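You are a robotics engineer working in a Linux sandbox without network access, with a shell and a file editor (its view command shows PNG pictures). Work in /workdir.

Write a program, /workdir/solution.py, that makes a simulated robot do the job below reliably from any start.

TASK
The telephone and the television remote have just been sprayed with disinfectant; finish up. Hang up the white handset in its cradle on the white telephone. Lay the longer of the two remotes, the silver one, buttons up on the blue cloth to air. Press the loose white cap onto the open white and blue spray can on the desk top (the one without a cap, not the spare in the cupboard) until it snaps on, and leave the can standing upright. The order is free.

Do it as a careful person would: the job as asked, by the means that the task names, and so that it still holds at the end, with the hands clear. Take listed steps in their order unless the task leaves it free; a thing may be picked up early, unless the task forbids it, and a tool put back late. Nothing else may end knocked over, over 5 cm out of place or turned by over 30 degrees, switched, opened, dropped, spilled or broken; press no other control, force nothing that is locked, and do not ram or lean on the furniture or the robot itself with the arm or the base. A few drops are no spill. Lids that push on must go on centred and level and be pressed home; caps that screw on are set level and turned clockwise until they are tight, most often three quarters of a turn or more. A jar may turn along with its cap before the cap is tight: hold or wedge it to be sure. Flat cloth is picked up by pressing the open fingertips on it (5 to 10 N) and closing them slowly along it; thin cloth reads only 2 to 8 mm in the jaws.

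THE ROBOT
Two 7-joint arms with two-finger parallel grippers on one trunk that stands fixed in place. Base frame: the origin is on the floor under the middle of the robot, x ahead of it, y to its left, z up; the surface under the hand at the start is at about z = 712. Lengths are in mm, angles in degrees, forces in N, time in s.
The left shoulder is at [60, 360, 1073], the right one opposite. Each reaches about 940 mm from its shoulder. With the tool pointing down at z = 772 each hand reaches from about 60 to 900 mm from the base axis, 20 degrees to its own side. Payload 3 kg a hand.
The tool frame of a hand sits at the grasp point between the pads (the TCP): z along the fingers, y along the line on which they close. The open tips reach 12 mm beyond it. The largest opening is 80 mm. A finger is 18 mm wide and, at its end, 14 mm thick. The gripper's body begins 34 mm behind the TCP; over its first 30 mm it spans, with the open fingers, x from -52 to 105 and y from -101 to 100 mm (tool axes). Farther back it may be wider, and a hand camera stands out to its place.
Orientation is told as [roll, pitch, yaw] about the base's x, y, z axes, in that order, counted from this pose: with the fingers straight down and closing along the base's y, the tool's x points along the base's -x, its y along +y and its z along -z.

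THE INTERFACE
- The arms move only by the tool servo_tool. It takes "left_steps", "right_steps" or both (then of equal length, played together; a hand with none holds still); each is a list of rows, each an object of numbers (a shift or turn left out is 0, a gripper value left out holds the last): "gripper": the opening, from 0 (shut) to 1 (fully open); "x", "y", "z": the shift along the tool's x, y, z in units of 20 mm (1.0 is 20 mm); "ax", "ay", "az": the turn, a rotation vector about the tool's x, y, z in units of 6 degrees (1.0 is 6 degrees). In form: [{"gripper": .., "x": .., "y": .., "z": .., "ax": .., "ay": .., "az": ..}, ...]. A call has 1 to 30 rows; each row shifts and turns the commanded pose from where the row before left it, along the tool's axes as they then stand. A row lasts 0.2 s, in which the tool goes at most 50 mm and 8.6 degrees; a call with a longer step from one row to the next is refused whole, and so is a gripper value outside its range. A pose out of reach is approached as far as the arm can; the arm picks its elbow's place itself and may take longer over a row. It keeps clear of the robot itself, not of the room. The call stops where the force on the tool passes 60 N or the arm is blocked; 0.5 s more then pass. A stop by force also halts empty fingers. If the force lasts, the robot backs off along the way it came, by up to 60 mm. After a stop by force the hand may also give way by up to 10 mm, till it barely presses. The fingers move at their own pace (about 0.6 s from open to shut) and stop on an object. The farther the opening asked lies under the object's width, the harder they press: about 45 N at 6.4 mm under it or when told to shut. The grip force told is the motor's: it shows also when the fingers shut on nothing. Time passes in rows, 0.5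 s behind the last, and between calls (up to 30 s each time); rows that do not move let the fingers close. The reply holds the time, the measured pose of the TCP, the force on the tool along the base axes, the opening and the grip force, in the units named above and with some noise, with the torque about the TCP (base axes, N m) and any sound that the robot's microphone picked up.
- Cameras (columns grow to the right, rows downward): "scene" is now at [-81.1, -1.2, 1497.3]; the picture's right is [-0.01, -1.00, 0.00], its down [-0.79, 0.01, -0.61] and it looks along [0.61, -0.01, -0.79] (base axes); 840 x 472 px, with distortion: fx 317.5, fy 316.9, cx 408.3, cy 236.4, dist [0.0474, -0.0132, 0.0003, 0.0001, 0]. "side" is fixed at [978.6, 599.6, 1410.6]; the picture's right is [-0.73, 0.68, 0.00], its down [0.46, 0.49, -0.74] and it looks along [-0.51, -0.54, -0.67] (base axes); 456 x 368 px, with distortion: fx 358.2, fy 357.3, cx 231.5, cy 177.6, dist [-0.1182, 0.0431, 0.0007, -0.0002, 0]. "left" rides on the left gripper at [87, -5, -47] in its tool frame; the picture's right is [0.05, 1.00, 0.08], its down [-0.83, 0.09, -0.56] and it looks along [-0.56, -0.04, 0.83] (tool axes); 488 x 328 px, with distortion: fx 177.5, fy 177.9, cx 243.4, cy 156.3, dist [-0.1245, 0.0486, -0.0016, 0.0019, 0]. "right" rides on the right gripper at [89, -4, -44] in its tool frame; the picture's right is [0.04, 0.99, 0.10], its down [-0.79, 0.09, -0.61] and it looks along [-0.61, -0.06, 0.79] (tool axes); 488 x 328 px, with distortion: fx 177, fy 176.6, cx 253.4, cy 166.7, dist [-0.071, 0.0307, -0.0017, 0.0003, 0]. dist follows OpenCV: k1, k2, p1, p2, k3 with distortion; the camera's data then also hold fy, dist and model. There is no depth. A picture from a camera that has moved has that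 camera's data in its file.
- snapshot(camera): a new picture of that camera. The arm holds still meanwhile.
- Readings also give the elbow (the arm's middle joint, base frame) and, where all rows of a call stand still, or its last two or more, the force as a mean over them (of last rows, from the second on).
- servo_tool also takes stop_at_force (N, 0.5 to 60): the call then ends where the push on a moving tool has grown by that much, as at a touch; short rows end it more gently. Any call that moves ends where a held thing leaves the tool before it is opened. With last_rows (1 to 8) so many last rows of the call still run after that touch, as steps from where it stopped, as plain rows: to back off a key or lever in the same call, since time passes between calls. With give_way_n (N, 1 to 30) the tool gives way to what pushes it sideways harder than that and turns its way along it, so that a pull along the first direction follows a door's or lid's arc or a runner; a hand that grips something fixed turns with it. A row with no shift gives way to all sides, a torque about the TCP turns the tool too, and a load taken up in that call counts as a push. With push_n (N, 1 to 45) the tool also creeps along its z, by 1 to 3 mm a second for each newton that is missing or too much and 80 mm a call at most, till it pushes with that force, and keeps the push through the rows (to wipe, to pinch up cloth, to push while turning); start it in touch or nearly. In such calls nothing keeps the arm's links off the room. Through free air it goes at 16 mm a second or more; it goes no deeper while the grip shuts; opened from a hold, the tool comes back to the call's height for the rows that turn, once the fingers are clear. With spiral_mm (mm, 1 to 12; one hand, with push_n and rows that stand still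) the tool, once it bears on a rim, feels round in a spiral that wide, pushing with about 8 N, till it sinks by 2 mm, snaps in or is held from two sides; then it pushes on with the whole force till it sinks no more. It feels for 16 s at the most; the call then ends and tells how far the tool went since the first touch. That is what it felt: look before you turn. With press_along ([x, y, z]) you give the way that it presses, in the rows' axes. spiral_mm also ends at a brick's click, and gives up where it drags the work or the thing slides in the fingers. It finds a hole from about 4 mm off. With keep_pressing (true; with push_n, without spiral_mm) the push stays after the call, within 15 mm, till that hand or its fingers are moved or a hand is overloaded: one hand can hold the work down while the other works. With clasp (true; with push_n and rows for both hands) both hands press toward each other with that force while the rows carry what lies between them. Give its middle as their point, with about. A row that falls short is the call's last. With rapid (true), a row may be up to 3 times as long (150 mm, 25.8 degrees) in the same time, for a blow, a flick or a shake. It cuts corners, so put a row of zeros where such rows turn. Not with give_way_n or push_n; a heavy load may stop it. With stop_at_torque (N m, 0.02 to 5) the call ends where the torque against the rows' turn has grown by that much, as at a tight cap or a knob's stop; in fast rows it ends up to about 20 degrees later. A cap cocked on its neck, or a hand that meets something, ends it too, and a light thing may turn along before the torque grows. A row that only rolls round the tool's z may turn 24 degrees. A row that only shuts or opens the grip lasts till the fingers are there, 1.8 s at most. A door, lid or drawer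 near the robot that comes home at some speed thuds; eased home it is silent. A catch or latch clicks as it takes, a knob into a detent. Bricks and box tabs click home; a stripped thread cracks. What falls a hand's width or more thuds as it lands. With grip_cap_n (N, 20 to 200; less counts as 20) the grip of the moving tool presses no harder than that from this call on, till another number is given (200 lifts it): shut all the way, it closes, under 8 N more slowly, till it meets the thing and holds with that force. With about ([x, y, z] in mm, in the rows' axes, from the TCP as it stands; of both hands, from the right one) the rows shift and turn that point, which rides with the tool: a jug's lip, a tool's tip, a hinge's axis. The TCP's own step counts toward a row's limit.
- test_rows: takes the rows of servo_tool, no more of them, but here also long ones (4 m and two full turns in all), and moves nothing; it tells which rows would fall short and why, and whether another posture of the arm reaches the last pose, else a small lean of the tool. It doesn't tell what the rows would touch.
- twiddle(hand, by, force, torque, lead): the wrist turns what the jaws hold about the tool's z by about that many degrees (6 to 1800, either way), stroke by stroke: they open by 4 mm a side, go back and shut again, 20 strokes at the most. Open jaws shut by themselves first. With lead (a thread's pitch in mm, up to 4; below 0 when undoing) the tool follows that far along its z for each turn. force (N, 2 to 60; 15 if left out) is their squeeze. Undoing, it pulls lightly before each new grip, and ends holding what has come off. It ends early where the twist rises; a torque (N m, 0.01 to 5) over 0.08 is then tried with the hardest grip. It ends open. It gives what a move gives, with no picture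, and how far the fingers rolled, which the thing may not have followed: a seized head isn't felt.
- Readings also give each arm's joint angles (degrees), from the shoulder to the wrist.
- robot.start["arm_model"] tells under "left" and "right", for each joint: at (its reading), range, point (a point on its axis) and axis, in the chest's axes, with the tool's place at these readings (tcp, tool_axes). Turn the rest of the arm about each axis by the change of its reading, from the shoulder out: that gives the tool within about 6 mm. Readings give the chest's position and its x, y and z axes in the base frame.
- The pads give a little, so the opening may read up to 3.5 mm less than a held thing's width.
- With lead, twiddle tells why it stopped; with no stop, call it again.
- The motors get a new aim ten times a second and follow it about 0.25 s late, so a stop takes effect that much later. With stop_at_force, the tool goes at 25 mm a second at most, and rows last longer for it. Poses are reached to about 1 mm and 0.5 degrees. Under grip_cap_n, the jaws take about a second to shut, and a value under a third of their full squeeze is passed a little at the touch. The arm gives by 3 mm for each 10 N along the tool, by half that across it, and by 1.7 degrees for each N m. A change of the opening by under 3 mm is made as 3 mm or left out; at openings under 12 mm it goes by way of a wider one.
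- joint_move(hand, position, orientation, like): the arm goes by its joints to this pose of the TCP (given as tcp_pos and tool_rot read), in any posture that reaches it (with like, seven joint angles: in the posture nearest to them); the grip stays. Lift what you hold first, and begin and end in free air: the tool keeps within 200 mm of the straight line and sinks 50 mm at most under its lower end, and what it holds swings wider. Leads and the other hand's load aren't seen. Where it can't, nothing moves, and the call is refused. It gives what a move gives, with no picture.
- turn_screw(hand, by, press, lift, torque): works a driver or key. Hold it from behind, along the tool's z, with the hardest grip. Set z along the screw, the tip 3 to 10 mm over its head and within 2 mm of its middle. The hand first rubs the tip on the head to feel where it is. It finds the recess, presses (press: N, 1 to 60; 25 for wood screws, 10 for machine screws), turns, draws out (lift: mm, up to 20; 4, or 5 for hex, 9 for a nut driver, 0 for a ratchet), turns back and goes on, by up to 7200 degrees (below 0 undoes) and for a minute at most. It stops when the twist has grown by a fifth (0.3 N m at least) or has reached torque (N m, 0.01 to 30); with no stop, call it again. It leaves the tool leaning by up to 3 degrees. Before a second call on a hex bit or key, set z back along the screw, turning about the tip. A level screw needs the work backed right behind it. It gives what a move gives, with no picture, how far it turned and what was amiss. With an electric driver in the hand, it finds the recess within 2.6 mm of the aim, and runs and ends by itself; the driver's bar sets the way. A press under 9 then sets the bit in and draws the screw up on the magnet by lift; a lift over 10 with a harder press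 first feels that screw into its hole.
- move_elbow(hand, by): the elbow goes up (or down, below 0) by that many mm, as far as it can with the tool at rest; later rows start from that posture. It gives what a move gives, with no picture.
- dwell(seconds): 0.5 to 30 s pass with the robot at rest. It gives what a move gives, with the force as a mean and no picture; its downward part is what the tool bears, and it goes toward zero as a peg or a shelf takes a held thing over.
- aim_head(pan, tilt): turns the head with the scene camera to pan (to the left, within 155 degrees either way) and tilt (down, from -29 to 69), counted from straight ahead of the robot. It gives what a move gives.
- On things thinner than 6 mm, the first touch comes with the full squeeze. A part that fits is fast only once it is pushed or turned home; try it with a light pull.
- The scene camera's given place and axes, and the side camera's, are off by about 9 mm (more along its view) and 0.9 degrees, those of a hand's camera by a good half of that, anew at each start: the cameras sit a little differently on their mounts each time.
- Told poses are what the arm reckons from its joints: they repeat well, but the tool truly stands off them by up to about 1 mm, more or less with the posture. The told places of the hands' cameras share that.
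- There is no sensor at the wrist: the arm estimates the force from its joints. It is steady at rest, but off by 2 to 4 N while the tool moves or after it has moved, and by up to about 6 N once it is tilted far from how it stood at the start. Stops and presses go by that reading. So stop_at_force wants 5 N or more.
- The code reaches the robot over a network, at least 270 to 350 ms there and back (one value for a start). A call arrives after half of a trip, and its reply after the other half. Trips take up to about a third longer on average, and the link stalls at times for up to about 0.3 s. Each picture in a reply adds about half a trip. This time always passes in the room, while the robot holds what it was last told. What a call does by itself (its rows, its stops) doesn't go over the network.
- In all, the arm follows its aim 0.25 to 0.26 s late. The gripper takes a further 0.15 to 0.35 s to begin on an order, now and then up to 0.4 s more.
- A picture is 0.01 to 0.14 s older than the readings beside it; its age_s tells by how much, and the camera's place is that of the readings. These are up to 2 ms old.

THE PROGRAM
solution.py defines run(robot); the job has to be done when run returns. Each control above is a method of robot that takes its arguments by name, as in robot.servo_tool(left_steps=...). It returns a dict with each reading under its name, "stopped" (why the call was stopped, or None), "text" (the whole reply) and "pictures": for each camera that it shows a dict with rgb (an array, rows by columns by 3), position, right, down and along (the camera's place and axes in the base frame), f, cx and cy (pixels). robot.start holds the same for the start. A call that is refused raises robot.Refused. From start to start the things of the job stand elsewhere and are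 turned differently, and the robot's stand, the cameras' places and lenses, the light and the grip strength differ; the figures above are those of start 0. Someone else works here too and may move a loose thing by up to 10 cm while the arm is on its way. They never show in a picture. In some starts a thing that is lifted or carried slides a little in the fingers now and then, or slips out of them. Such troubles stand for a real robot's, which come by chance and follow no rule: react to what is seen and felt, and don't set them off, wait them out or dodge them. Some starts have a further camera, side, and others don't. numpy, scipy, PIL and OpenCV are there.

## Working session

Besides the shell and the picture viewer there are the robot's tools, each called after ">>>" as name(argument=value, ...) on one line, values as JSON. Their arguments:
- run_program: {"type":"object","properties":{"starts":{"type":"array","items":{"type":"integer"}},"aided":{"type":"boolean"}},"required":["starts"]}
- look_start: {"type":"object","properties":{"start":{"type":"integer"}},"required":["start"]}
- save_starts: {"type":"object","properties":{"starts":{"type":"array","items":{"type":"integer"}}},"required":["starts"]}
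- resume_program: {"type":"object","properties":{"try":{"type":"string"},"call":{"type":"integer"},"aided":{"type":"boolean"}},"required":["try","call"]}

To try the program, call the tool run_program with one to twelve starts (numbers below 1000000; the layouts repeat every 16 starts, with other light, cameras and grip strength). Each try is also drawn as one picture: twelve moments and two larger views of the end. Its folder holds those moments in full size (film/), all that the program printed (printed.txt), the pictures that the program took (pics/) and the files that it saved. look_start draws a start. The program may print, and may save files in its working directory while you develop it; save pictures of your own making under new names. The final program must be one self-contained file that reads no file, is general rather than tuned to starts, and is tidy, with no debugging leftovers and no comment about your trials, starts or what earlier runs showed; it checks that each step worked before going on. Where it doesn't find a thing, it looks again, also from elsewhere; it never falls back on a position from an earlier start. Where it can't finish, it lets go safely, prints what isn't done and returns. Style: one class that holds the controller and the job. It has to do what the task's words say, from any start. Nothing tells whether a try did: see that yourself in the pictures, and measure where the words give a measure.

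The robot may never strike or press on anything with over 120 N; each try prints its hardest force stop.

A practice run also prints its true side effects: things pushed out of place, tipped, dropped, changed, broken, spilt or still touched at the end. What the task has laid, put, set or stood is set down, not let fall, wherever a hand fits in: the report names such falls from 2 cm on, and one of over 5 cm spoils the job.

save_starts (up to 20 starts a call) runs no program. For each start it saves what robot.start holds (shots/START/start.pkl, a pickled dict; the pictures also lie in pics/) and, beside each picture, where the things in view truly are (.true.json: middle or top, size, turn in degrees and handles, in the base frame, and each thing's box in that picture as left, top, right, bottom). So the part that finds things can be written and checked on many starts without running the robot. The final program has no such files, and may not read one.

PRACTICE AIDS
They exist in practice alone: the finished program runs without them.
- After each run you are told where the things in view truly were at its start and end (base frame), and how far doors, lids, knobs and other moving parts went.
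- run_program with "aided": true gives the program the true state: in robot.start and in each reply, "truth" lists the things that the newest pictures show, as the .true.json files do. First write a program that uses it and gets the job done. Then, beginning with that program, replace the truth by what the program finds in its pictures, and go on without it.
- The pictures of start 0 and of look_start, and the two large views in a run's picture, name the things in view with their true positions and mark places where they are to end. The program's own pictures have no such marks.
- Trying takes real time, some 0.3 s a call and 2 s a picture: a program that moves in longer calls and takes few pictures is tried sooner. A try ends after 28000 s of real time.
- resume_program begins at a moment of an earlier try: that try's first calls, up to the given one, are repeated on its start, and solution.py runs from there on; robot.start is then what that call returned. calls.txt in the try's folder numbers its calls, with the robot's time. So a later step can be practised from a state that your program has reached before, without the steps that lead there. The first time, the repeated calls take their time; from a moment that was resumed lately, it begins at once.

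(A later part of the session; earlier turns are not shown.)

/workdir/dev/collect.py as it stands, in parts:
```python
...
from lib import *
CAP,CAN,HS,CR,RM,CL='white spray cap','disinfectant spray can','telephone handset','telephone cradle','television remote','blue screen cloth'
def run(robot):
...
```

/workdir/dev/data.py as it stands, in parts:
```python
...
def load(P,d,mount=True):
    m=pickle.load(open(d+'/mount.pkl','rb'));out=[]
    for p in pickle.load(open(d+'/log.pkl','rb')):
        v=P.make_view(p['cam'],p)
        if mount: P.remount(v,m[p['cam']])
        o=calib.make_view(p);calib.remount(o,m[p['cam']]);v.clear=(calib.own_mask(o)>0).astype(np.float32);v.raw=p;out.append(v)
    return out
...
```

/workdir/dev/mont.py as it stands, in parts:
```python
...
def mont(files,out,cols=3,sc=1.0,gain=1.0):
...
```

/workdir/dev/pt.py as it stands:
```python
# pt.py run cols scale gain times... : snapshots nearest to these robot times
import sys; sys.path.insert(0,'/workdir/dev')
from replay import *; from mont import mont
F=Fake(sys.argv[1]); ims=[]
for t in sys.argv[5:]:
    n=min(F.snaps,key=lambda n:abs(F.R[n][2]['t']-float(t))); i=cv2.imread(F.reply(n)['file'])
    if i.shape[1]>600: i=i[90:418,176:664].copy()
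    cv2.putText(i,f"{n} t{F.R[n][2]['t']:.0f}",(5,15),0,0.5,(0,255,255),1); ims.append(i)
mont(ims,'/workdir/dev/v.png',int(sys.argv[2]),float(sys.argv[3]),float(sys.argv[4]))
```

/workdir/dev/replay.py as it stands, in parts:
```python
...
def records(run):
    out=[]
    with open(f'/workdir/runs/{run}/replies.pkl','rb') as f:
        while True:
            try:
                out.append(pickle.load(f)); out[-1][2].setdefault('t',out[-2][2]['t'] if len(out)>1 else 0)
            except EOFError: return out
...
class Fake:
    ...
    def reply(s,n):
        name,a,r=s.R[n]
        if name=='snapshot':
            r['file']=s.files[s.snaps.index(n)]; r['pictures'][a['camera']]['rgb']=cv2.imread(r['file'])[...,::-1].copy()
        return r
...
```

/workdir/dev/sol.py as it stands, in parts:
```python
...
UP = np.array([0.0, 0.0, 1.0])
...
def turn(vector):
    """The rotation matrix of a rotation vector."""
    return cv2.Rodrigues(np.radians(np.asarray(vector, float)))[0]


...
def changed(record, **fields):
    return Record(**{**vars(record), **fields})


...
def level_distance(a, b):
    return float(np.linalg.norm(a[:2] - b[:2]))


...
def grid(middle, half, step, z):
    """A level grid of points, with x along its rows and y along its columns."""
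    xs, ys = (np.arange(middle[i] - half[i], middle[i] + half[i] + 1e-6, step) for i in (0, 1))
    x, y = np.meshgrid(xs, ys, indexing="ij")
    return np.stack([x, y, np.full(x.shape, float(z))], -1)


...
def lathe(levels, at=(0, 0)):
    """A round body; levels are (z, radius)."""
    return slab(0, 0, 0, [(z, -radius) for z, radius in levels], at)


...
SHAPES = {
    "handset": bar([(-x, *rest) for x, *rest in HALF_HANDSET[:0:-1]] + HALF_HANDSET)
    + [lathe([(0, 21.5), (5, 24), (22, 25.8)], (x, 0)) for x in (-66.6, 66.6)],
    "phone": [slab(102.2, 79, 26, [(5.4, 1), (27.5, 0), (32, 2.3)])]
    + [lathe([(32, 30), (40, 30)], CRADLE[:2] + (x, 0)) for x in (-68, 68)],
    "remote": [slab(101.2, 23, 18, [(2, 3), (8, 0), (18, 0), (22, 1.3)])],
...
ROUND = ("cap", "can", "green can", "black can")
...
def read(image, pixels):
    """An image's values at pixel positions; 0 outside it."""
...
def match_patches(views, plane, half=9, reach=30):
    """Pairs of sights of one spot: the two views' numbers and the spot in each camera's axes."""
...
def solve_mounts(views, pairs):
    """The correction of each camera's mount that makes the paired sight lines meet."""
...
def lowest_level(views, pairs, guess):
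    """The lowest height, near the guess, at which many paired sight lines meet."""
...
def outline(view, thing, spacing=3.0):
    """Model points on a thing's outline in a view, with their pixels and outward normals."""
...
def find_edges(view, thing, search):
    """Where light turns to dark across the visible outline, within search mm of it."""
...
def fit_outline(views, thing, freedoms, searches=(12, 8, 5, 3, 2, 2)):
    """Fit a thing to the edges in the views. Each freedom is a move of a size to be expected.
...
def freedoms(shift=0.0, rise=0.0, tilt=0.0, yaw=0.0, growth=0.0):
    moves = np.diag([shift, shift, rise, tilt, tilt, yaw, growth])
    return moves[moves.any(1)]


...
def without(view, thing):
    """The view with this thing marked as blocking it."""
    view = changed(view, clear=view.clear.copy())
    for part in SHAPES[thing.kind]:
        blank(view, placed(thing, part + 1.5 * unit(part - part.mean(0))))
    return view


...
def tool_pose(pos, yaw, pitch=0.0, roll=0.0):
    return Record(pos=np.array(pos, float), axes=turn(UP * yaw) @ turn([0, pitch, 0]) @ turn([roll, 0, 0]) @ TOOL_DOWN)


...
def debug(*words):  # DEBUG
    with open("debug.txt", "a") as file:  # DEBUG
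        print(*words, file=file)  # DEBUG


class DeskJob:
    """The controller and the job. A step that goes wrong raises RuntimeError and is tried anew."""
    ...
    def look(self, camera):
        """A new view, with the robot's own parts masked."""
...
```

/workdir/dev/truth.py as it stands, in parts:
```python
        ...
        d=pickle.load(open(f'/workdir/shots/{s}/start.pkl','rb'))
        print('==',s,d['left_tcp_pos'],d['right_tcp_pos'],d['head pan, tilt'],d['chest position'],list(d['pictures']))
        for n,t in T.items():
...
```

```bash
cd /workdir/runs; for s in 7 8; do echo "== $s"; grep -v "^follow" 015_start$s/debug.txt | cut -c1-210; done
```

```text
== 7
find handset [([743.7, -83.0, 782.3], 0, 0.95, 0.86)]
find phone [([769.6, 150.8, 782.0], 0, 0.98, 0.72)]
find cap [([411.9, -129.8, 782.3], 0, 0.97, 0.69), ([787.2, -20.1, 782.5], 0, 0.38, 0.63)]
find handset [([743.7, -83.0, 782.3], 0, 0.95, 0.88)]
find cap [([411.9, -129.8, 782.5], 0, 0.97, 0.71)]
find remote [([440.9, -342.2, 782.9], 0, 0.76, 0.63)]
find phone [([769.7, 150.8, 782.0], 0, 0.98, 0.9)]
find can [([795.3, -264.2, 783.2], 0, 0.83, 0.33), ([548.0, -131.5, 782.5], 0, 0.48, 0.15)]
bearings 782.6 1.094 {'can': [795.0, -264.0, 783.0], 'green can': [543.0, -132.0, 783.0], 'black can 0': [555.0, -620.0, 783.0]}
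plan handset True right slid cost 31 at [ 0.  0. 34.] 42 [55.  0.  0.] [15.  0.  0.] to [684. -23. 783.] 15 0 None 652 623
in place? 90.4 handset [ -25.1 -281.9  -34.7] 0.0 set() None
take handset 40.9 41.6 48.0 [-0.4  0.1  0.1]
dragged [ 0.9  0.  -0.8] [0.6, -3.5, 7.7]
in place? 169.1 handset [ -85.7 -223.6  -34.1] 0.1 set() None
plan handset True left  cost 2 at [ 0.  0. 34.] 42 [17.  0.  0.] [2. 0. 0.] to [769. 199. 817.] 2 0 phone 646 639
in place? 176.5 handset [ -85.7 -223.6  -34.1] 0.1 set() None
take handset 40.9 41.6 47.5 [0.3 0.1 0.2]
carry 219.0 150 [0.7, -0.1, -1.0]
run-up (-150, 60, 0) 211 [0.8, 0.2, -2.3]
load 223.6 [0.7 0.9 0.1] [ 0.  -0.6 -0.3] 0.87 0.86
load 232.0 [-0.5  0.2 -0.7] [-0.  -0.4  0. ] 0.9 0.9
load 242.8 [-0.4  0.2  0.4] [ 0.   0.1 -0. ] 0.7 0.69
load 247.2 [ 0.  -0.4  0.6] [0.1 0.3 0.1] 0.66 0.65
heard 253.9 click
touch 253.9 handset True [0.6 0.  0.8] [0.3, -0.5, 2.1]
put 255.3 handset [ 0.8 -0.1  0.8] [1.4, 2.7, 6.4]
eased [768.9 198.5 852.3] [0.9, 0.9, 0.8]
in place? 289.7 handset [-0.2 -0.9  0.6] 0.1 {'handset'} None
plan cap True right  cost 10 at [ 0.  0. 28.] 59 [20.  0.  0.] [20.  0.  0.] to [ 795. -264.  935.] 0 0 can 337 661
in place? 297.1 cap [-383.3  134.3 -153. ] 0.0 {'handset'} None
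take cap 59.6 58.5 48.3 [-0.3  0.1 -0.5]
carry 342.1 257 [-1.7, -0.7, -0.8]
load 342.1 [ 0.1  0.8 -0.3] [-0.   0.5 -0. ] 0.97 0.97
load 344.9 [ 0.3 -0.3  0.1] [0. 0. 0.] 0.98 0.98
load 348.5 [-0.3  0.1 -0.1] [-0.  -0.3 -0. ] 0.98 0.98
touch 356.8 cap True [0.3 0.4 1.6] [-0.4, -0.8, 0.3]
put 358.3 cap [0.7 0.5 1.5] [-2.2, -0.9, 7.5]
press 14 [ 797.  -263.7  964.9] [-0.5, -0.7, 13.2]
press 20 [ 797.  -263.6  964.9] [-2.6, -1.0, 19.1]
press 26 [ 797.1 -263.5  964.8] [-4.9, -1.4, 25.4]
press 32 [ 797.6 -263.5  964.7] [-7.4, -1.9, 31.4]
heard 365.6 snap
press 38 [ 798.2 -263.4  963.8] [-9.4, -1.5, 36.6]
eased [ 798.1 -263.5  963.9] [-0.5, -1.2, 6.4]
missed right 372.3 [ 1.1 -0.2  4.2] [-0.5  0.5  0. ] [ 798. -264. 1004.]
in place? 401.4 cap [0.4 0.3 0.5] 0.7 {'cap', 'handset'} None
plan remote True right  cost 0 at [ 0.  0. 16.] 51 [25.  0.  0.] [48.  0.  0.] to [463.  21. 787.] 48 0 cloth 301 471
take remote 51.0 50.8 47.7 [0.3 0.3 0.6]
carry 455.1 200 [-1.6, -1.2, -1.0]
load 455.1 [-0.3  0.6  2.6] [0.  3.  0.3] 0.83 0.83
load 463.6 [-0.3  0.  -0.4] [-0.  -0.2 -0. ] 0.92 0.91
load 467.7 [0.3 0.1 0.5] [0.  0.2 0.1] 0.95 0.95
touch 473.7 remote True [0.7 0.4 0.7] [0.6, -0.1, 1.3]
put 475.1 remote [ 0.6  0.5 -0.1] [0.9, -1.1, 4.9]
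in place? 508.3 remote [10.9 -8.9  0.5] 0.6 {'cap', 'handset'} True
== 8
find handset [([839.9, -148.7, 801.2], 0, 0.63, 0.67)]
find phone [([792.9, -468.9, 800.7], 0, 0.35, 0.65)]
find cap [([512.9, -29.5, 801.0], 0, 0.96, 0.7)]
find handset [([839.9, -148.7, 801.0], 0, 0.64, 0.71)]
find cap [([512.9, -29.5, 801.2], 0, 0.95, 0.87)]
find remote [([546.8, -254.4, 800.5], 0, 0.85, 0.75)]
find phone [([896.7, 240.8, 801.7], 0, 0.92, 0.93)]
find can [([724.8, -179.8, 802.0], 0, 0.63, 0.31)]
bearings 800.9 1.13 {'can': [725.0, -180.0, 802.0], 'green can': [650.0, -48.0, 801.0], 'black can 0': [634.0, -540.0, 801.0]}
missed right 120.6 [2.6 1.6 4.2] [-0.4 -0.1  0.1] [ 330. -600. 1150.]
in place? 145.5 handset [ -58.9 -438.8  -36.3] 0.2 set() None
TROUBLE 145.5 neither hand has a free way to move the handset
in place? 205.2 handset [ -58.9 -438.7  -36.2] 0.2 set() None
TROUBLE 205.2 neither hand has a free way to move the handset
in place? 264.7 handset [ -58.8 -438.7  -36.3] 0.3 set() None
TROUBLE 264.7 neither hand has a free way to move the handset
missed right 282.8 [-49.4 -45.1 -13.4] [ 19.  -0. -70.] [ 732. -192. 1090.]
missed right 285.9 [-38.5 -38.8 -10.1] [ 15.8  -0.4 -57.9] [ 732. -192. 1090.]
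TROUBLE 285.9 the right hand did not get where it was sent
in place? 345.8 handset [ -59.  -438.5  -36.6] 0.3 set() None
TROUBLE 345.8 neither hand has a free way to move the handset
in place? 405.5 handset [ -58.7 -438.6  -36.7] 0.3 set() None
TROUBLE 405.5 neither hand has a free way to move the handset
in place? 465.9 handset [ -58.8 -438.7  -36.7] 0.3 set() None
TROUBLE 465.9 neither hand has a free way to move the handset
plan cap True right  cost 10 at [ 0.  0. 29.] 60 [-20.   0.   0.] [-40.   0.   0.] to [ 725. -180.  959.] -20 0 can 474 613
in place? 473.2 cap [-212.   150.3 -158. ] 0.0 set() None
take cap 61.2 60.5 26.9 [-0.1 -0.3  0.3]
carry 517.1 264 [-0.4, -1.0, -0.2]
load 517.1 [ 0.1  0.5 -1. ] [ 0.  -0.8  0. ] 0.63 0.63
load 520.1 [-0.2  0.1  0.5] [-0.   0.1  0. ] 0.59 0.58
load 524.0 [ 0.1  0.1 -0.3] [ 0.  -0.4  0. ] 0.7 0.69
touch 532.6 cap True [0.2 0.7 1.2] [0.9, -1.0, 1.7]
put 534.0 cap [0.6 1.1 1. ] [-0.7, -1.0, 5.4]
heard 535.4 snap
press 14 [ 725.4 -179.3  987.4] [-0.9, -1.1, 12.9]
eased [ 725.2 -179.5  987.4] [0.7, -0.7, 4.8]
in place? 571.4 cap [-0.1  0.   0.2] 0.5 {'cap'} None
plan remote True right  cost 0 at [ 0.  0. 17.] 53 [21.  0.  0.] [45.  0.  0.] to [574. 124. 806.] 45 0 cloth 413 620
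take remote 52.9 52.6 27.2 [ 0.5 -0.   0.1]
carry 629.2 216 [0.3, 0.4, -2.6]
load 629.2 [ 0.1  0.3 -0.7] [ 0.   0.6 -0.5] 0.74 0.74
load 638.3 [-0.   0.  -0.4] [0.  0.1 0.1] 0.73 0.73
load 642.2 [0.1 0.4 0.7] [ 0.  0. -0.] 0.88 0.88
touch 648.4 remote True [-0.3 -0.4  0.5] [1.8, -0.6, 0.9]
put 649.8 remote [-0.  -0.3 -1. ] [1.0, -2.4, 7.2]
in place? 683.1 remote [-1.9 -2.2  0.6] 0.4 {'cap'} True
```

```bash
cd /workdir/runs && for s in 9 ; do echo "== $s"; grep -v "^follow .* \(handset\|phone\|remote\|cap\)\|^find\|^eased" 015_start$s/debug.txt | cut -c1-190 | head -120; done
```

```text
== 9
missed left 65.8 [ 2.4 -0.1  3.8] [ 0.4 -0.3 -0.2] [ 330.  600. 1150.]
bearings 770.0 1.08 {'can': [919.0, -298.0, 770.0], 'green can': [602.0, -86.0, 770.0], 'black can 0': [590.0, -554.0, 770.0], 'black can 1': [638.0, -698.0, 770.0]}
plan handset True right slid cost 68 at [41.  0. 33.] 45 [44.  0.  0.] [104.   0.   0.] to [748. -25. 770.] -76 0 None 685 673
in place? 93.7 handset [ -60.4 -291.3  -34.7] 0.0 set() None
take handset 45.2 45.3 66.1 [-0.2  0.1 -0.1]
dragged [ 1.1 -0.8 -1. ] [0.9, -0.2, 4.3]
missed right 146.5 [-1.   1.4  4.6] [0. 0. 0.] [759. -66. 843.]
in place? 174.5 handset [-119.3 -262.4  -34.2] 0.3 set() None
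plan handset True left  cost 24 at [-41.   0.  33.] 45 [-76.   0.   0.] [-3.  0.  0.] to [869. 236. 804.] -3 0 phone 678 690
in place? 182.2 handset [-119.3 -262.4  -34.2] 0.3 set() None
take handset 44.9 45.3 66.2 [-0.1 -0.1  0.2]
carry 225.9 150 [-1.0, 0.0, -1.6]
run-up (-150, 60, 0) 208 [0.2, 0.4, -2.2]
load 230.4 [0.1 0.5 0.5] [-0.   0.2  0. ] 0.65 0.64
load 238.4 [-0.2  0.3  0.2] [-0.  -0.1  0.1] 0.76 0.76
load 249.1 [ 0.5 -0.1 -0.2] [-0.   0.5 -0. ] 0.62 0.61
load 253.7 [-0.1  0.2  0.4] [-0.   0.1 -0.1] 0.69 0.68
heard 260.8 click
touch 260.8 handset True [ 1.7 -0.4  0.4] [-0.4, 1.2, 1.1]
put 262.4 handset [ 1.1 -0.2  0.4] [-2.0, 1.3, 4.7]
in place? 298.5 handset [ 0.7 -1.3  0.5] 0.3 {'handset'} None
plan cap True right  cost 20 at [-1.  1. 28.] 58 [121.  36.   0.] [160.  36.   0.] to [ 919. -298.  920.] 40 0 can 470 676
in place? 305.7 cap [-428.5  239.4 -150.4] 0.0 {'handset'} None
take cap 58.1 57.8 66.1 [-0.5  0.1  0.1]
carry 354.4 253 [2.2, -0.1, -1.7]
load 354.4 [-4.3  0.5  6.7] [-0.   0.6  0.1] 0.94 0.8
load 357.6 [-4.5 -0.2  6.3] [-0.  -0.1 -0. ] 0.92 0.81
follow 357.6 can [ 919.5 -297.6  770.3] [0. 0. 0.] -1.4 lean 0.0 0.0 0
load 362.2 [ 0.2 -0.2 -1.9] [-0.  -1.4 -0.1] 0.75 0.75
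follow 362.2 can [ 918.  -296.1  770.3] [-1.5  1.5  0. ] -1.4 lean 0.0 0.39 53
load 369.8 [0.5 0.4 0.4] [-0.   0.3  0.1] 0.94 0.94
touch 380.3 cap False [-0.  -0.6 -6.5] [0.0, 0.9, 0.5]
carry 389.2 267 [1.7, 1.0, -1.8]
load 389.2 [-0.2 -0.1 -0.1] [-0.  -0.2 -0.1] 0.98 0.98
load 392.2 [-0.   0.  -0.1] [-0.   0.1 -0.1] 0.96 0.96
follow 392.2 can [ 918.  -296.1  770.3] [0. 0. 0.] -1.4 lean 0.0 0.0 0
load 396.5 [ 0.6 -0.2 -0.9] [ 0.  -0.2 -0. ] 0.72 0.72
follow 396.5 can [ 918.  -295.9  770.3] [-0.   0.2  0. ] -1.3 lean 0.0 0.38 49
load 404.6 [ 0.3  0.3 -0.1] [-0.   0.3 -0. ] 0.95 0.95
touch 414.9 cap False [-1.2  0.7 -8.2] [2.9, 1.0, -0.8]
carry 424.3 265 [1.0, 0.1, -1.1]
load 424.3 [0.1 0.1 0.1] [-0.   0.3 -0. ] 0.98 0.98
load 427.2 [-0.1 -0.1  0.1] [ 0.  0. -0.] 0.97 0.97
follow 427.2 can [ 918.  -295.9  770.3] [0. 0. 0.] -1.3 lean 0.0 0.0 0
load 431.8 [ 0.3 -0.1 -1.4] [-0.  -0.3 -0. ] 0.74 0.74
follow 431.8 can [ 917.6 -296.   770.3] [-0.3 -0.1  0. ] -1.3 lean 0.0 0.35 49
load 439.6 [ 0.9  0.  -0.4] [ 0.   0.2 -0. ] 0.96 0.96
touch 449.9 cap False [-0.1  0.  -6.9] [1.4, 0.1, -0.8]
TROUBLE 449.9 the cap does not come down on the can
carry 464.7 257 [2.3, 0.9, -0.4]
load 464.7 [ 0.6  0.2 -1.4] [ 0.  -0.3  0. ] 0.98 0.98
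load 474.7 [ 1.  -0.  -1.4] [-0.   0.3 -0. ] 1.0 1.0
load 478.7 [ 1.   0.2 -0.8] [-0.   0.2 -0. ] 1.0 1.0
touch 486.5 cap False [-0.1  0.6 -6.5] [1.1, 1.0, 2.9]
follow 555.1 can [ 919.5 -297.6  770.8] [ 1.9 -1.5  0.5] -1.3 lean 0.2 0.68 161
in place? 555.1 cap [-428.6  239.5 -151.4] 0.0 {'handset'} None
plan cap True right  cost 19 at [-1.  1. 28.] 58 [122.  36.  -0.] [160.  36.   0.] to [ 920. -298.  921.] 40 0 can 470 676
in place? 555.1 cap [-428.6  239.5 -151.4] 0.0 {'handset'} None
take cap 58.1 57.8 66.0 [-0.2 -0.2 -0.1]
carry 607.5 253 [0.1, 1.7, -1.6]
load 607.5 [-0.   0.5  1.1] [-0.   0.5  0. ] 0.95 0.95
load 610.4 [-5.4  0.1  7.1] [-0.  -0.6 -0.1] 0.94 0.79
follow 610.4 can [ 919.5 -297.6  770.8] [0. 0. 0.] -1.3 lean 0.2 0.0 0
load 614.8 [-2.  -0.1  1.9] [-0.  -0.8 -0.1] 0.75 0.74
follow 614.8 can [ 917.8 -296.3  770.8] [-1.7  1.2  0. ] -1.3 lean 0.2 0.35 54
TROUBLE 619.3 the can is no longer where it was
carry 634.0 299 [2.1, 2.4, -0.3]
load 634.0 [ 1.  0. -1.] [ 0.  -0.3  0.1] 0.98 0.98
load 645.5 [ 0.6  0.2 -0.9] [0.  0.  0.1] 0.98 0.98
load 649.2 [ 0.4 -0.  -0.7] [0.  0.1 0. ] 1.0 1.0
touch 656.8 cap False [ 0.4 -0.2 -7.7] [0.5, 2.6, -0.2]
follow 725.4 can [ 919.7 -297.5  770.9] [0.2 0.  0.1] -1.3 lean 0.3 0.68 163
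in place? 725.4 cap [-428.6  239.8 -152. ] 0.3 {'handset'} None
plan cap True right  cost 19 at [-1.  1. 28.] 58 [121.  36.  -0.] [160.  36.   0.] to [ 920. -298.  921.] 40 0 can 471 676
in place? 725.4 cap [-428.6  239.8 -152. ] 0.3 {'handset'} None
take cap 58.1 57.8 65.9 [0.  0.4 0.6]
carry 778.1 253 [1.0, 0.4, -1.0]
load 778.1 [-5.2  0.4  6.5] [-0.   0.7  0.1] 0.84 0.75
load 781.6 [ 0.9 -0.2 -1.3] [ 0.   0.1 -0. ] 0.74 0.73
follow 781.6 can [ 919.7 -297.5  770.9] [0. 0. 0.] -1.3 lean 0.3 0.0 0
load 786.3 [-1.1  0.2  0.6] [ 0.  -2.2  0.2] 0.73 0.72
follow 786.3 can [ 918.1 -296.3  770.9] [-1.6  1.3  0. ] -1.4 lean 0.3 0.33 53
TROUBLE 790.9 the can is no longer where it was
carry 805.2 308 [0.6, 0.2, -2.0]
load 805.2 [ 0.7  0.  -0.9] [ 0.   0.6 -0. ] 1.0 1.0
load 817.5 [ 1.5 -0.  -1.9] [-0.   0.4  0.1] 0.98 0.98
load 821.4 [ 1.3  0.4 -1.5] [0.  0.2 0.1] 0.98 0.98
touch 827.8 cap True [-0.2 -0.4 -2.8] [-0.2, 1.6, -1.4]
put 829.3 cap [ 0.4  0.9 -2.8] [-1.9, 1.4, 10.9]
missed right 835.0 [-1.4  0.9  3.7] [0. 0. 0.] [491. -56. 836.]
follow 900.0 can [ 919.6 -297.6  770.7] [-0.1 -0.1 -0.2] -1.4 lean 0.3 0.69 165
in place? 900.0 cap [-428.3  240.4 -150.8] 0.1 {'handset'} None
plan cap True right  cost 20 at [-1.  1. 28.] 58 [121.  36.   0.] [160.  36.   0.] to [ 920. -298.  921.] 40 0 can 471 676
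in place? 900.0 cap [-428.3  240.4 -150.8] 0.1 {'handset'} None
take cap 57.7 57.8 65.5 [-0.3  0.1 -0.4]
carry 952.8 253 [1.0, 1.3, 0.1]
load 952.8 [-2.9  0.3  4.5] [0.  0.  0.1] 0.94 0.82
load 956.0 [-0.3  0.1  0.4] [-0.  -0.2  0. ] 0.98 0.98
follow 956.0 can [ 919.6 -297.6  770.7] [0. 0. 0.] -1.4 lean 0.3 0.0 0
load 960.4 [ 0.  -0.1 -0.5] [-0.  -0.1 -0.1] 0.74 0.74
follow 960.4 can [ 918.1 -296.2  770.7] [-1.6  1.4  0. ] -1.4 lean 0.3 0.36 53
load 968.3 [-0.1 -0.1  0.8] [-0.   0.1  0. ] 0.95 0.95
touch 977.4 cap True [ 0.7  0.7 -4.8] [0.3, 1.8, -0.7]
put 978.9 cap [ 0.8  1.  -5. ] [-1.4, 2.1, 6.5]
press 14 [ 917.4 -294.   949.1] [-4.5, 1.5, 14.0]
press 20 [ 917.4 -294.   949. ] [-5.3, 2.4, 18.8]
press 26 [ 917.2 -294.   948.6] [-2.9, 0.9, 23.7]
heard 984.7 snap
press 32 [ 917.1 -293.7  948.3] [-6.4, 0.4, 31.2]
missed right 991.5 [-3.6  1.4  5.5] [0. 0. 0.] [ 917. -294.  988.]
follow 1018.7 can [ 918.6 -294.5  770.7] [0.6 1.7 0. ] -1.4 lean 0.3 0.75 64
in place? 1018.7 cap [-0.1 -0.   0.2] 0.8 {'cap', 'handset'} None
plan remote True right  cost 0 at [ 0.  0. 16.] 50 [-1.  0.  0.] [45.  0.  0.] to [556.  88. 775.] 45 0 cloth 378 585
take remote 50.3 50.2 65.9 [-0.5  0.2 -0.3]
carry 1076.3 200 [1.1, 2.9, -4.1]
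load 1076.3 [ 0.1  0.3 -0.2] [-0.  -0.5 -0.2] 0.82 0.82
load 1084.9 [ 0.2  0.2 -0.4] [-0.  -0.6 -0.3] 0.89 0.89
load 1089.1 [0.1 0.5 0.2] [ 0.  -0.4  0. ] 0.96 0.96
touch 1095.3 remote True [0.7 0.5 0.9] [3.2, 1.3, -0.5]
put 1096.7 remote [ 0.5  1.  -0.4] [0.3, -1.5, 3.9]
```

```bash
cd /workdir/dev && python pt.py 015_start9 3 1.0 1.2 354.4 357.6 362.2 369.8 464.7 607.5; python - <<'E'
import sys; sys.path.insert(0,'/workdir/dev')
from replay import *; import sol, numpy as np
np.set_printoptions(suppress=True,precision=1)
R=records('015_start9')
for n,a,r in R:
    if n=='snapshot' and 350<r['t']<480:
        pass
last=None
for i,(n,a,r) in enumerate(R):
    if 'right_tcp_pos' in r: last=r
    if n=='snapshot' and (350<r['t']<480 or 600<r['t']<650):
        T=sol.tool_pose(last['right_tcp_pos'],*last['right_tool_rot'][::-1])
        for t in r.get('truth') or []:
            if t['name']=='white spray cap': print(r['t'],(np.array(t['centre'])-T.pos)@T.axes,t.get('tilt'),t['centre'])
E
```

```text
354.4 [-0.9  0.4  3.8] 0 [919.0, -298.0, 1021.0]
357.6 [-1.3 -0.2  4. ] 0 [920.0, -297.0, 1026.0]
362.2 [-0.6  0.1  4.8] 0 [799.0, -253.0, 1046.0]
369.8 [-0.5 -0.   4.2] 1 [919.0, -296.0, 1010.0]
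389.2 [-0.4  0.2  3.7] 1 [920.0, -297.0, 1034.0]
392.2 [-0.5  0.2  3.6] 1 [920.0, -297.0, 1034.0]
396.5 [-0.3  0.4  4.5] 1 [798.0, -253.0, 1053.0]
404.6 [-0.5  0.4  4.3] 1 [920.0, -297.0, 1009.0]
424.3 [-1.2 -0.2  4.2] 1 [919.0, -296.0, 1031.0]
427.2 [-0.   0.2  4. ] 1 [920.0, -298.0, 1032.0]
431.8 [-0.8  0.5  3.9] 1 [798.0, -253.0, 1052.0]
439.6 [-1.3  0.5  4.3] 1 [920.0, -298.0, 1007.0]
464.7 [-1.2 -0.3  4.1] 1 [492.0, -57.0, 1023.0]
474.7 [-0.6  0.2  4.2] 1 [491.0, -59.0, 847.0]
478.7 [-1.   0.   3.9] 1 [491.0, -58.0, 822.0]
607.5 [-0.3 -0.2  4.5] 0 [921.0, -297.0, 1019.0]
610.4 [-0.9  0.4  4.5] 0 [920.0, -298.0, 1020.0]
614.8 [-0.6  0.6  4.2] 0 [798.0, -253.0, 1040.0]
634.0 [-0.2 -0.2  3.8] 1 [491.0, -58.0, 1066.0]
645.5 [ 0.  -0.1  4.3] 1 [491.0, -59.0, 848.0]
649.2 [-1.   0.2  4.1] 1 [490.0, -57.0, 824.0]
```

View /workdir/dev/v.png

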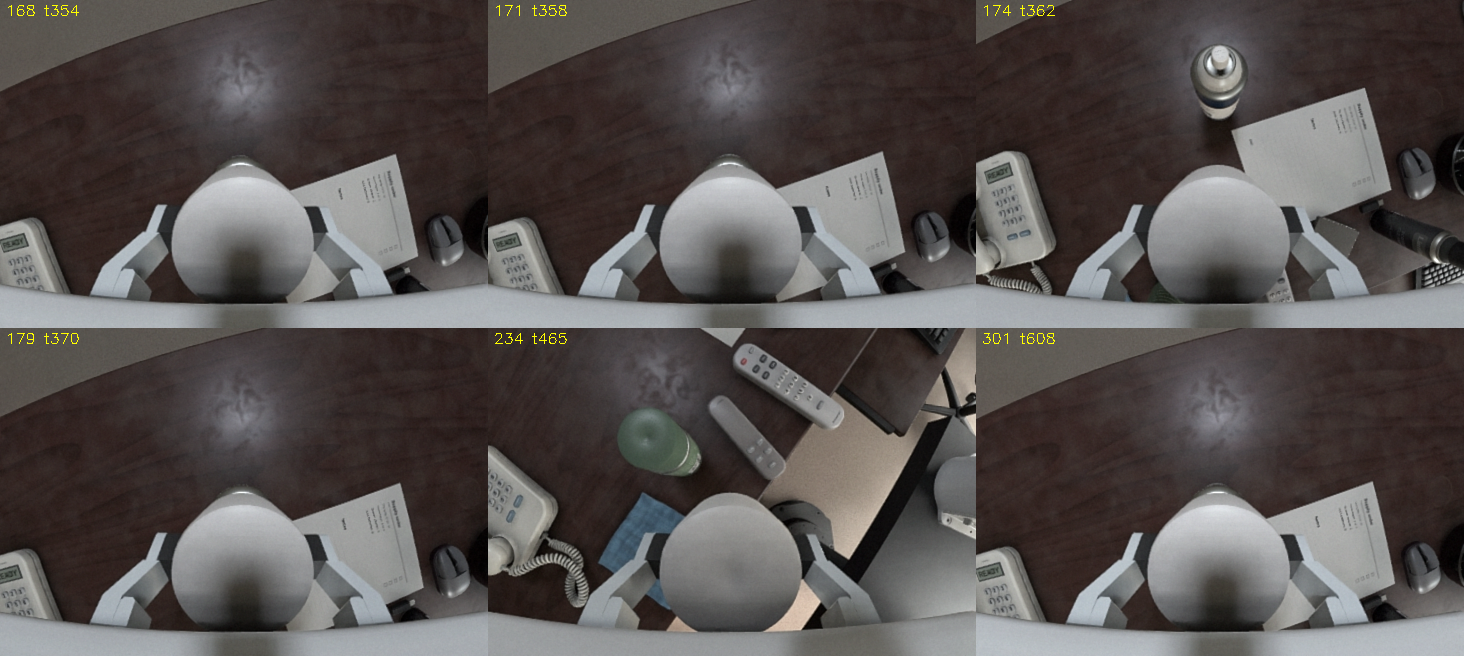

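```bash
cd /workdir/dev && cat > rp.py <<'E'
# helpers: views of a recorded run, with mounts from a replay of its survey
import sys,os,pickle; sys.path.insert(0,'/workdir/dev')
import sol, numpy as np, cv2
from replay import *; from mont import mont; from data import NAMES
np.set_printoptions(suppress=True,precision=1,linewidth=200)
sol.debug=lambda *a:None
class Run:
    def __init__(s,run):
        s.run=run; s.F=Fake(run); s.R=s.F.R; f=f'/workdir/runs/{run}/bear.pkl'
        if not os.path.exists(f):
            snaps=s.F.snaps; first=[n for n in snaps if s.R[n][1]['camera']=='scene']
            k=next(i for i in range(len(snaps)) if [s.R[n][1]['camera'] for n in snaps[i:i+9]]==['scene']+['left']*4+['right']*4)
            s.mounts={}; V=[s.view(n) for n in snaps[k:k+9]]
            T=s.truth(snaps[k+8]); c=np.array(T['blue screen cloth']['centre'],float)
            pairs=sol.match_patches(V,sol.grid(c+[200,-150,0],(400,640),1.5,c[2]+9)); m=sol.solve_mounts(V,pairs)
            pickle.dump((m,sol.lowest_level(V,pairs,c[2]),snaps[k:k+9]),open(f,'wb'))
        s.mounts,s.desk,s.survey=pickle.load(open(f,'rb'))
        s.scale=float([l for l in open(f'/workdir/runs/{run}/debug.txt') if l.startswith('bearings')][0].split()[2])
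    def state(s,n):
        while 'left_tcp_pos' not in s.R[n][2] or s.R[n][0]=='snapshot': n-=1
        return s.R[n][2]
    def job(s,n):
        j=sol.DeskJob(sol.Record(start=s.state(n),snapshot=lambda camera:s.F.reply(n))); j.mounts=s.mounts
        if s.mounts: j.desk,j.scale=s.desk,s.scale
        return j
    def cam(s,n): return s.R[n][1]['camera']
    def view(s,n,**k): return s.job(n).look(s.cam(n),**k)
    def at(s,t): return min(s.F.snaps,key=lambda n:abs(s.R[n][2]['t']-t))
    def truth(s,n):
        T={}
        for r in s.R[:n+1]:
            for t in r[2].get('truth') or []: T[t['name']]=t
        return T
    def true(s,n,kind):
        t=s.truth(n)[NAMES[kind]]; c=np.array(t.get('centre',t.get('top')),float)
        R=sol.turn([0,0,t.get('yaw',0)+(90 if kind in('handset','phone') else 0)]); c[2]=s.desk
        if kind=='phone': c-=R@[0.6*s.scale,44*s.scale,0]
        return sol.Record(kind=kind,pos=c,axes=R,scale=s.scale)
def draw(view,thing,zoom=4,size=300,search=3):
    e=sol.find_edges(view,thing,search); P=sol.outline(view,thing)[1]; P=P[P[:,0]>-50]; mid=(P.min(0)+P.max(0))/2 if len(P) else view.centre
    if zoom is None: zoom=size/(np.ptp(P,axis=0).max()+20)
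    g=np.stack(np.meshgrid(*[(np.arange(size)-size/2)/zoom]*2),-1)+mid
    i=sol.read(view.rgb,g)[...,::-1]; i=i*230/np.percentile(i,99.5); i[...,0]+=60*(1-sol.read(view.clear,g)); i=np.clip(i,0,255).astype(np.uint8).copy()
    if e:
        for p,w,gap,no in zip(e.pixels,e.weight,e.gap,e.noise): cv2.circle(i,tuple(((p-mid)*zoom+size/2).round().astype(int)),1,(0,255,0) if w>0.5 and abs(gap/no)<2 else (0,0,255),-1)
    return i
E
python - <<'E'
from rp import *
ims=[]
for run,ts in (('015_start9',(362,)),('015_start12',()),('015_start14',()),('015_start7',()),('015_start8',()),('014_start3',()),('014_start2',())):
    r=Run(run)
    L=[l.split() for l in open(f'/workdir/runs/{run}/debug.txt')]
    ts=[float(b[1]) for a,b in zip(L,L[1:]) if a[0]=='load' and b[0]=='follow' and b[2]=='can'][:2]
    for t in ts:
        n=r.at(t); v=r.view(n); can=r.true(n,'can'); i=draw(v,can,None,240); cv2.putText(i,f'{run[4:]} {t}',(2,12),0,0.4,(0,255,255)); ims.append(i)
mont(ims,'v.png',6)
E
grep "^follow .* can" ../runs/015_start{7,8,12,14}/debug.txt | cut -c9-
```

```text
015_start7/debug.txt:follow 344.9 can [ 796.  -263.8  783.5] [0.8 0.3 0. ] -2.2 lean 0.0 0.69 60
015_start7/debug.txt:follow 401.4 can [ 796.2 -264.1  783.5] [ 0.2 -0.3 -0. ] -2.2 lean 0.1 0.81 54
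015_start8/debug.txt:follow 520.1 can [ 725.4 -179.7  802.2] [0.6 0.1 0. ] 3.0 lean 0.0 0.4 42
015_start8/debug.txt:follow 571.4 can [ 725.  -178.4  802.2] [-0.4  1.3 -0. ] 3.1 lean 0.1 0.79 50
015_start12/debug.txt:follow 376.8 can [ 892.9 -121.4  777.4] [1. 0. 0.] 1.5 lean 0.0 0.94 9
015_start12/debug.txt:follow 381.1 can [ 889.8 -121.4  777.4] [-2.2 -0.   0. ] 1.5 lean 0.0 0.54 45
015_start12/debug.txt:follow 432.9 can [ 889.8 -120.7  777.4] [0.1 0.7 0. ] 1.5 lean 0.1 0.87 60
015_start14/debug.txt:follow 362.9 can [898.2   7.9 798.5] [0. 0. 0.] 0.3 lean 0.0 0.0 0
015_start14/debug.txt:follow 367.2 can [898.2   9.  798.5] [-0.1  1.1  0. ] 0.3 lean 0.0 0.5 49
015_start14/debug.txt:follow 421.9 can [897.2   9.5 798.5] [-1.   0.6 -0. ] 0.6 lean 0.1 0.9 72
```

View /workdir/dev/v.png

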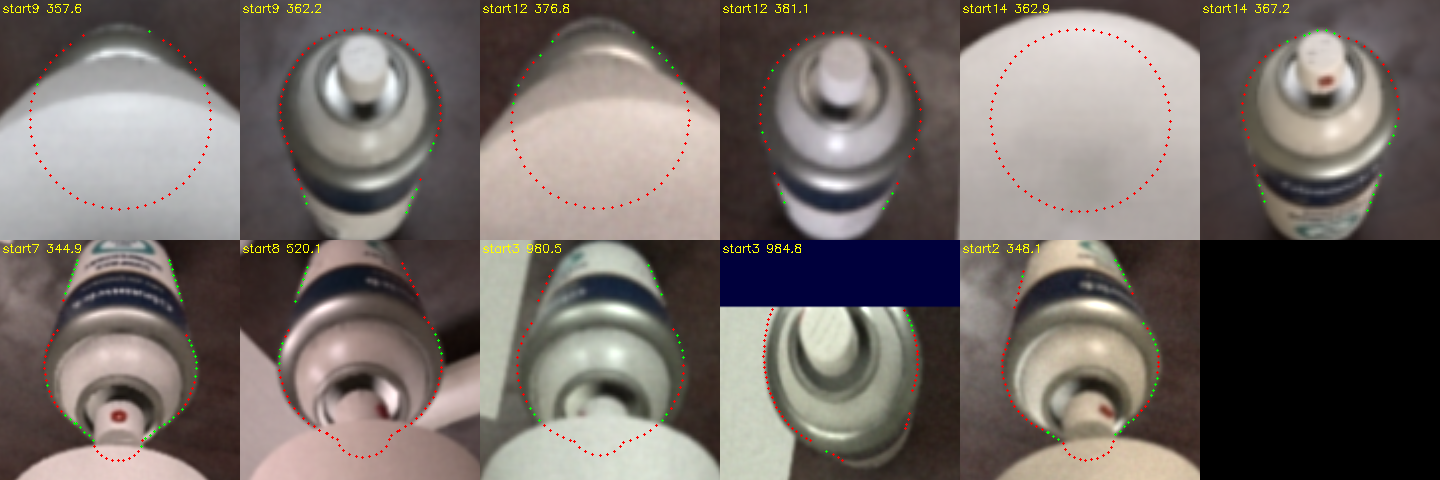

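```bash
cd /workdir/dev && cat > t11.py <<'E'
from rp import *
from sol import *
cases=[]
for run in ('015_start9','015_start12','015_start14','015_start7','015_start8','014_start3','014_start2','014_start5','014_start4'):
    r=Run(run)
    L=[l.split() for l in open(f'/workdir/runs/{run}/debug.txt')]
    ts=[float(b[1]) for a,b in zip(L,L[1:]) if a[0]=='load' and b[0]=='follow' and b[2]=='can'][:2]
    for t in ts:
        n=r.at(t); v=r.view(n); can=r.true(n,'can'); cap=r.true(n,'cap'); cap.pos[2]=r.truth(n)['white spray cap']['centre'][2]-21.5*r.scale
        cases.append((f'{run[4:]} {t}',without(v,cap),can))
ims=[]
for R0,z0 in ((24,139),(23.3,141),(23.5,143)):
  SHAPES['dome']=[lathe([(z0, R0), (146, 23), (153, 15), (159, 16)]), lathe([(159, 8.5), (176, 7.6)])]; sol.ROUND=(*ROUND,'dome')
  print(R0,z0)
  for name,v,can in cases:
    d=changed(can,kind='dome'); f=fit_outline([v],d,freedoms(3),(8,5,3,2,2))
    if f.seen<12: continue
    g=[fit_outline([v],changed(d,pos=d.pos+turn(UP*a)@[4,0,0]),freedoms(3),(8,5,3,2,2)) for a in range(0,360,60)]
    w=[fit_outline([v],changed(d,pos=d.pos+turn(UP*a)@[k,0,0]),freedoms(3),(8,5,3,2,2)) for a in range(0,360,45) for k in(12,20,30,50,80)]
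    w=[x.support for x in w if level_distance(x.pos,d.pos)>4 and x.seen>20]
    print(' ',name,(f.pos-d.pos)[:2],round(f.support,2),f.seen,'spread',round(max(level_distance(x.pos,f.pos) for x in g),1),'false',np.round(np.sort(w)[-2:],2).tolist())
    if R0==23.3: i=draw(v,f,None,200); cv2.putText(i,name,(2,12),0,0.4,(0,255,255)); ims.append(i)
mont(ims,'v.png',5)
E
python t11.py
```

```text
24 139
  start9 362.2 [ 0.5 -0.1] 0.81 53 spread 0.1 false [0.35, 0.38]
  start12 381.1 [1.6 0.1] 0.85 46 spread 0.1 false [0.33, 0.4]
  start14 367.2 [ 2.1 -0.4] 0.79 46 spread 0.2 false [0.36, 0.39]
  start7 344.9 [3.7 1.9] 0.78 49 spread 11.3 false [0.75, 0.77]
  start8 520.1 [ 2.4 -1.9] 0.76 41 spread 11.0 false [0.37, 0.45]
  start3 980.5 [-3.6 -0.8] 0.47 39 spread 9.3 false [0.88, 0.88]
  start3 984.8 [2.7 2. ] 0.62 61 spread 2.8 false [0.29, 0.4]
  start2 348.1 [0.4 0.2] 0.65 53 spread 0.2 false [0.37, 0.42]
  start5 433.6 [-0.8  0.4] 0.74 40 spread 7.6 false [0.45, 0.51]
23.3 141
  start9 362.2 [-0.5 -0. ] 0.97 51 spread 0.1 false [0.38, 0.38]
  start12 381.1 [0.4 0.3] 0.97 44 spread 0.1 false [0.3, 0.39]
  start14 367.2 [0.7 0.2] 0.98 45 spread 0.1 false [0.36, 0.4]
  start7 344.9 [2.  1.2] 0.8 49 spread 0.1 false [0.4, 0.44]
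  start8 520.1 [ 1.  -0.9] 0.78 41 spread 10.8 false [0.4, 0.4]
  start3 980.5 [3.6 2.3] 0.88 32 spread 9.1 false [0.88, 0.88]
  start3 984.8 [1.9 1.8] 0.64 59 spread 1.8 false [0.34, 0.41]
  start2 348.1 [-0.6 -0.7] 0.61 51 spread 0.3 false [0.35, 0.44]
  start5 433.6 [-0.8 -0.2] 0.71 39 spread 8.3 false [0.42, 0.5]
23.5 143
  start9 362.2 [-0.8  0.2] 0.98 52 spread 0.1 false [0.35, 0.39]
  start12 381.1 [0.1 0.3] 0.98 45 spread 0.1 false [0.31, 0.44]
  start14 367.2 [0.3 0.4] 0.96 44 spread 0.1 false [0.32, 0.37]
  start7 344.9 [1.3 0.9] 0.82 48 spread 0.1 false [0.39, 0.4]
  start8 520.1 [ 0.6 -0.4] 0.76 41 spread 0.1 false [0.37, 0.41]
  start3 980.5 [3.2 2. ] 0.86 33 spread 9.1 false [0.48, 0.55]
  start3 984.8 [2.  1.7] 0.66 58 spread 2.4 false [0.3, 0.42]
  start2 348.1 [-0.9 -1.4] 0.73 51 spread 0.1 false [0.36, 0.43]
  start5 433.6 [-0.8 -0.3] 0.64 39 spread 8.3 false [0.45, 0.46]
```

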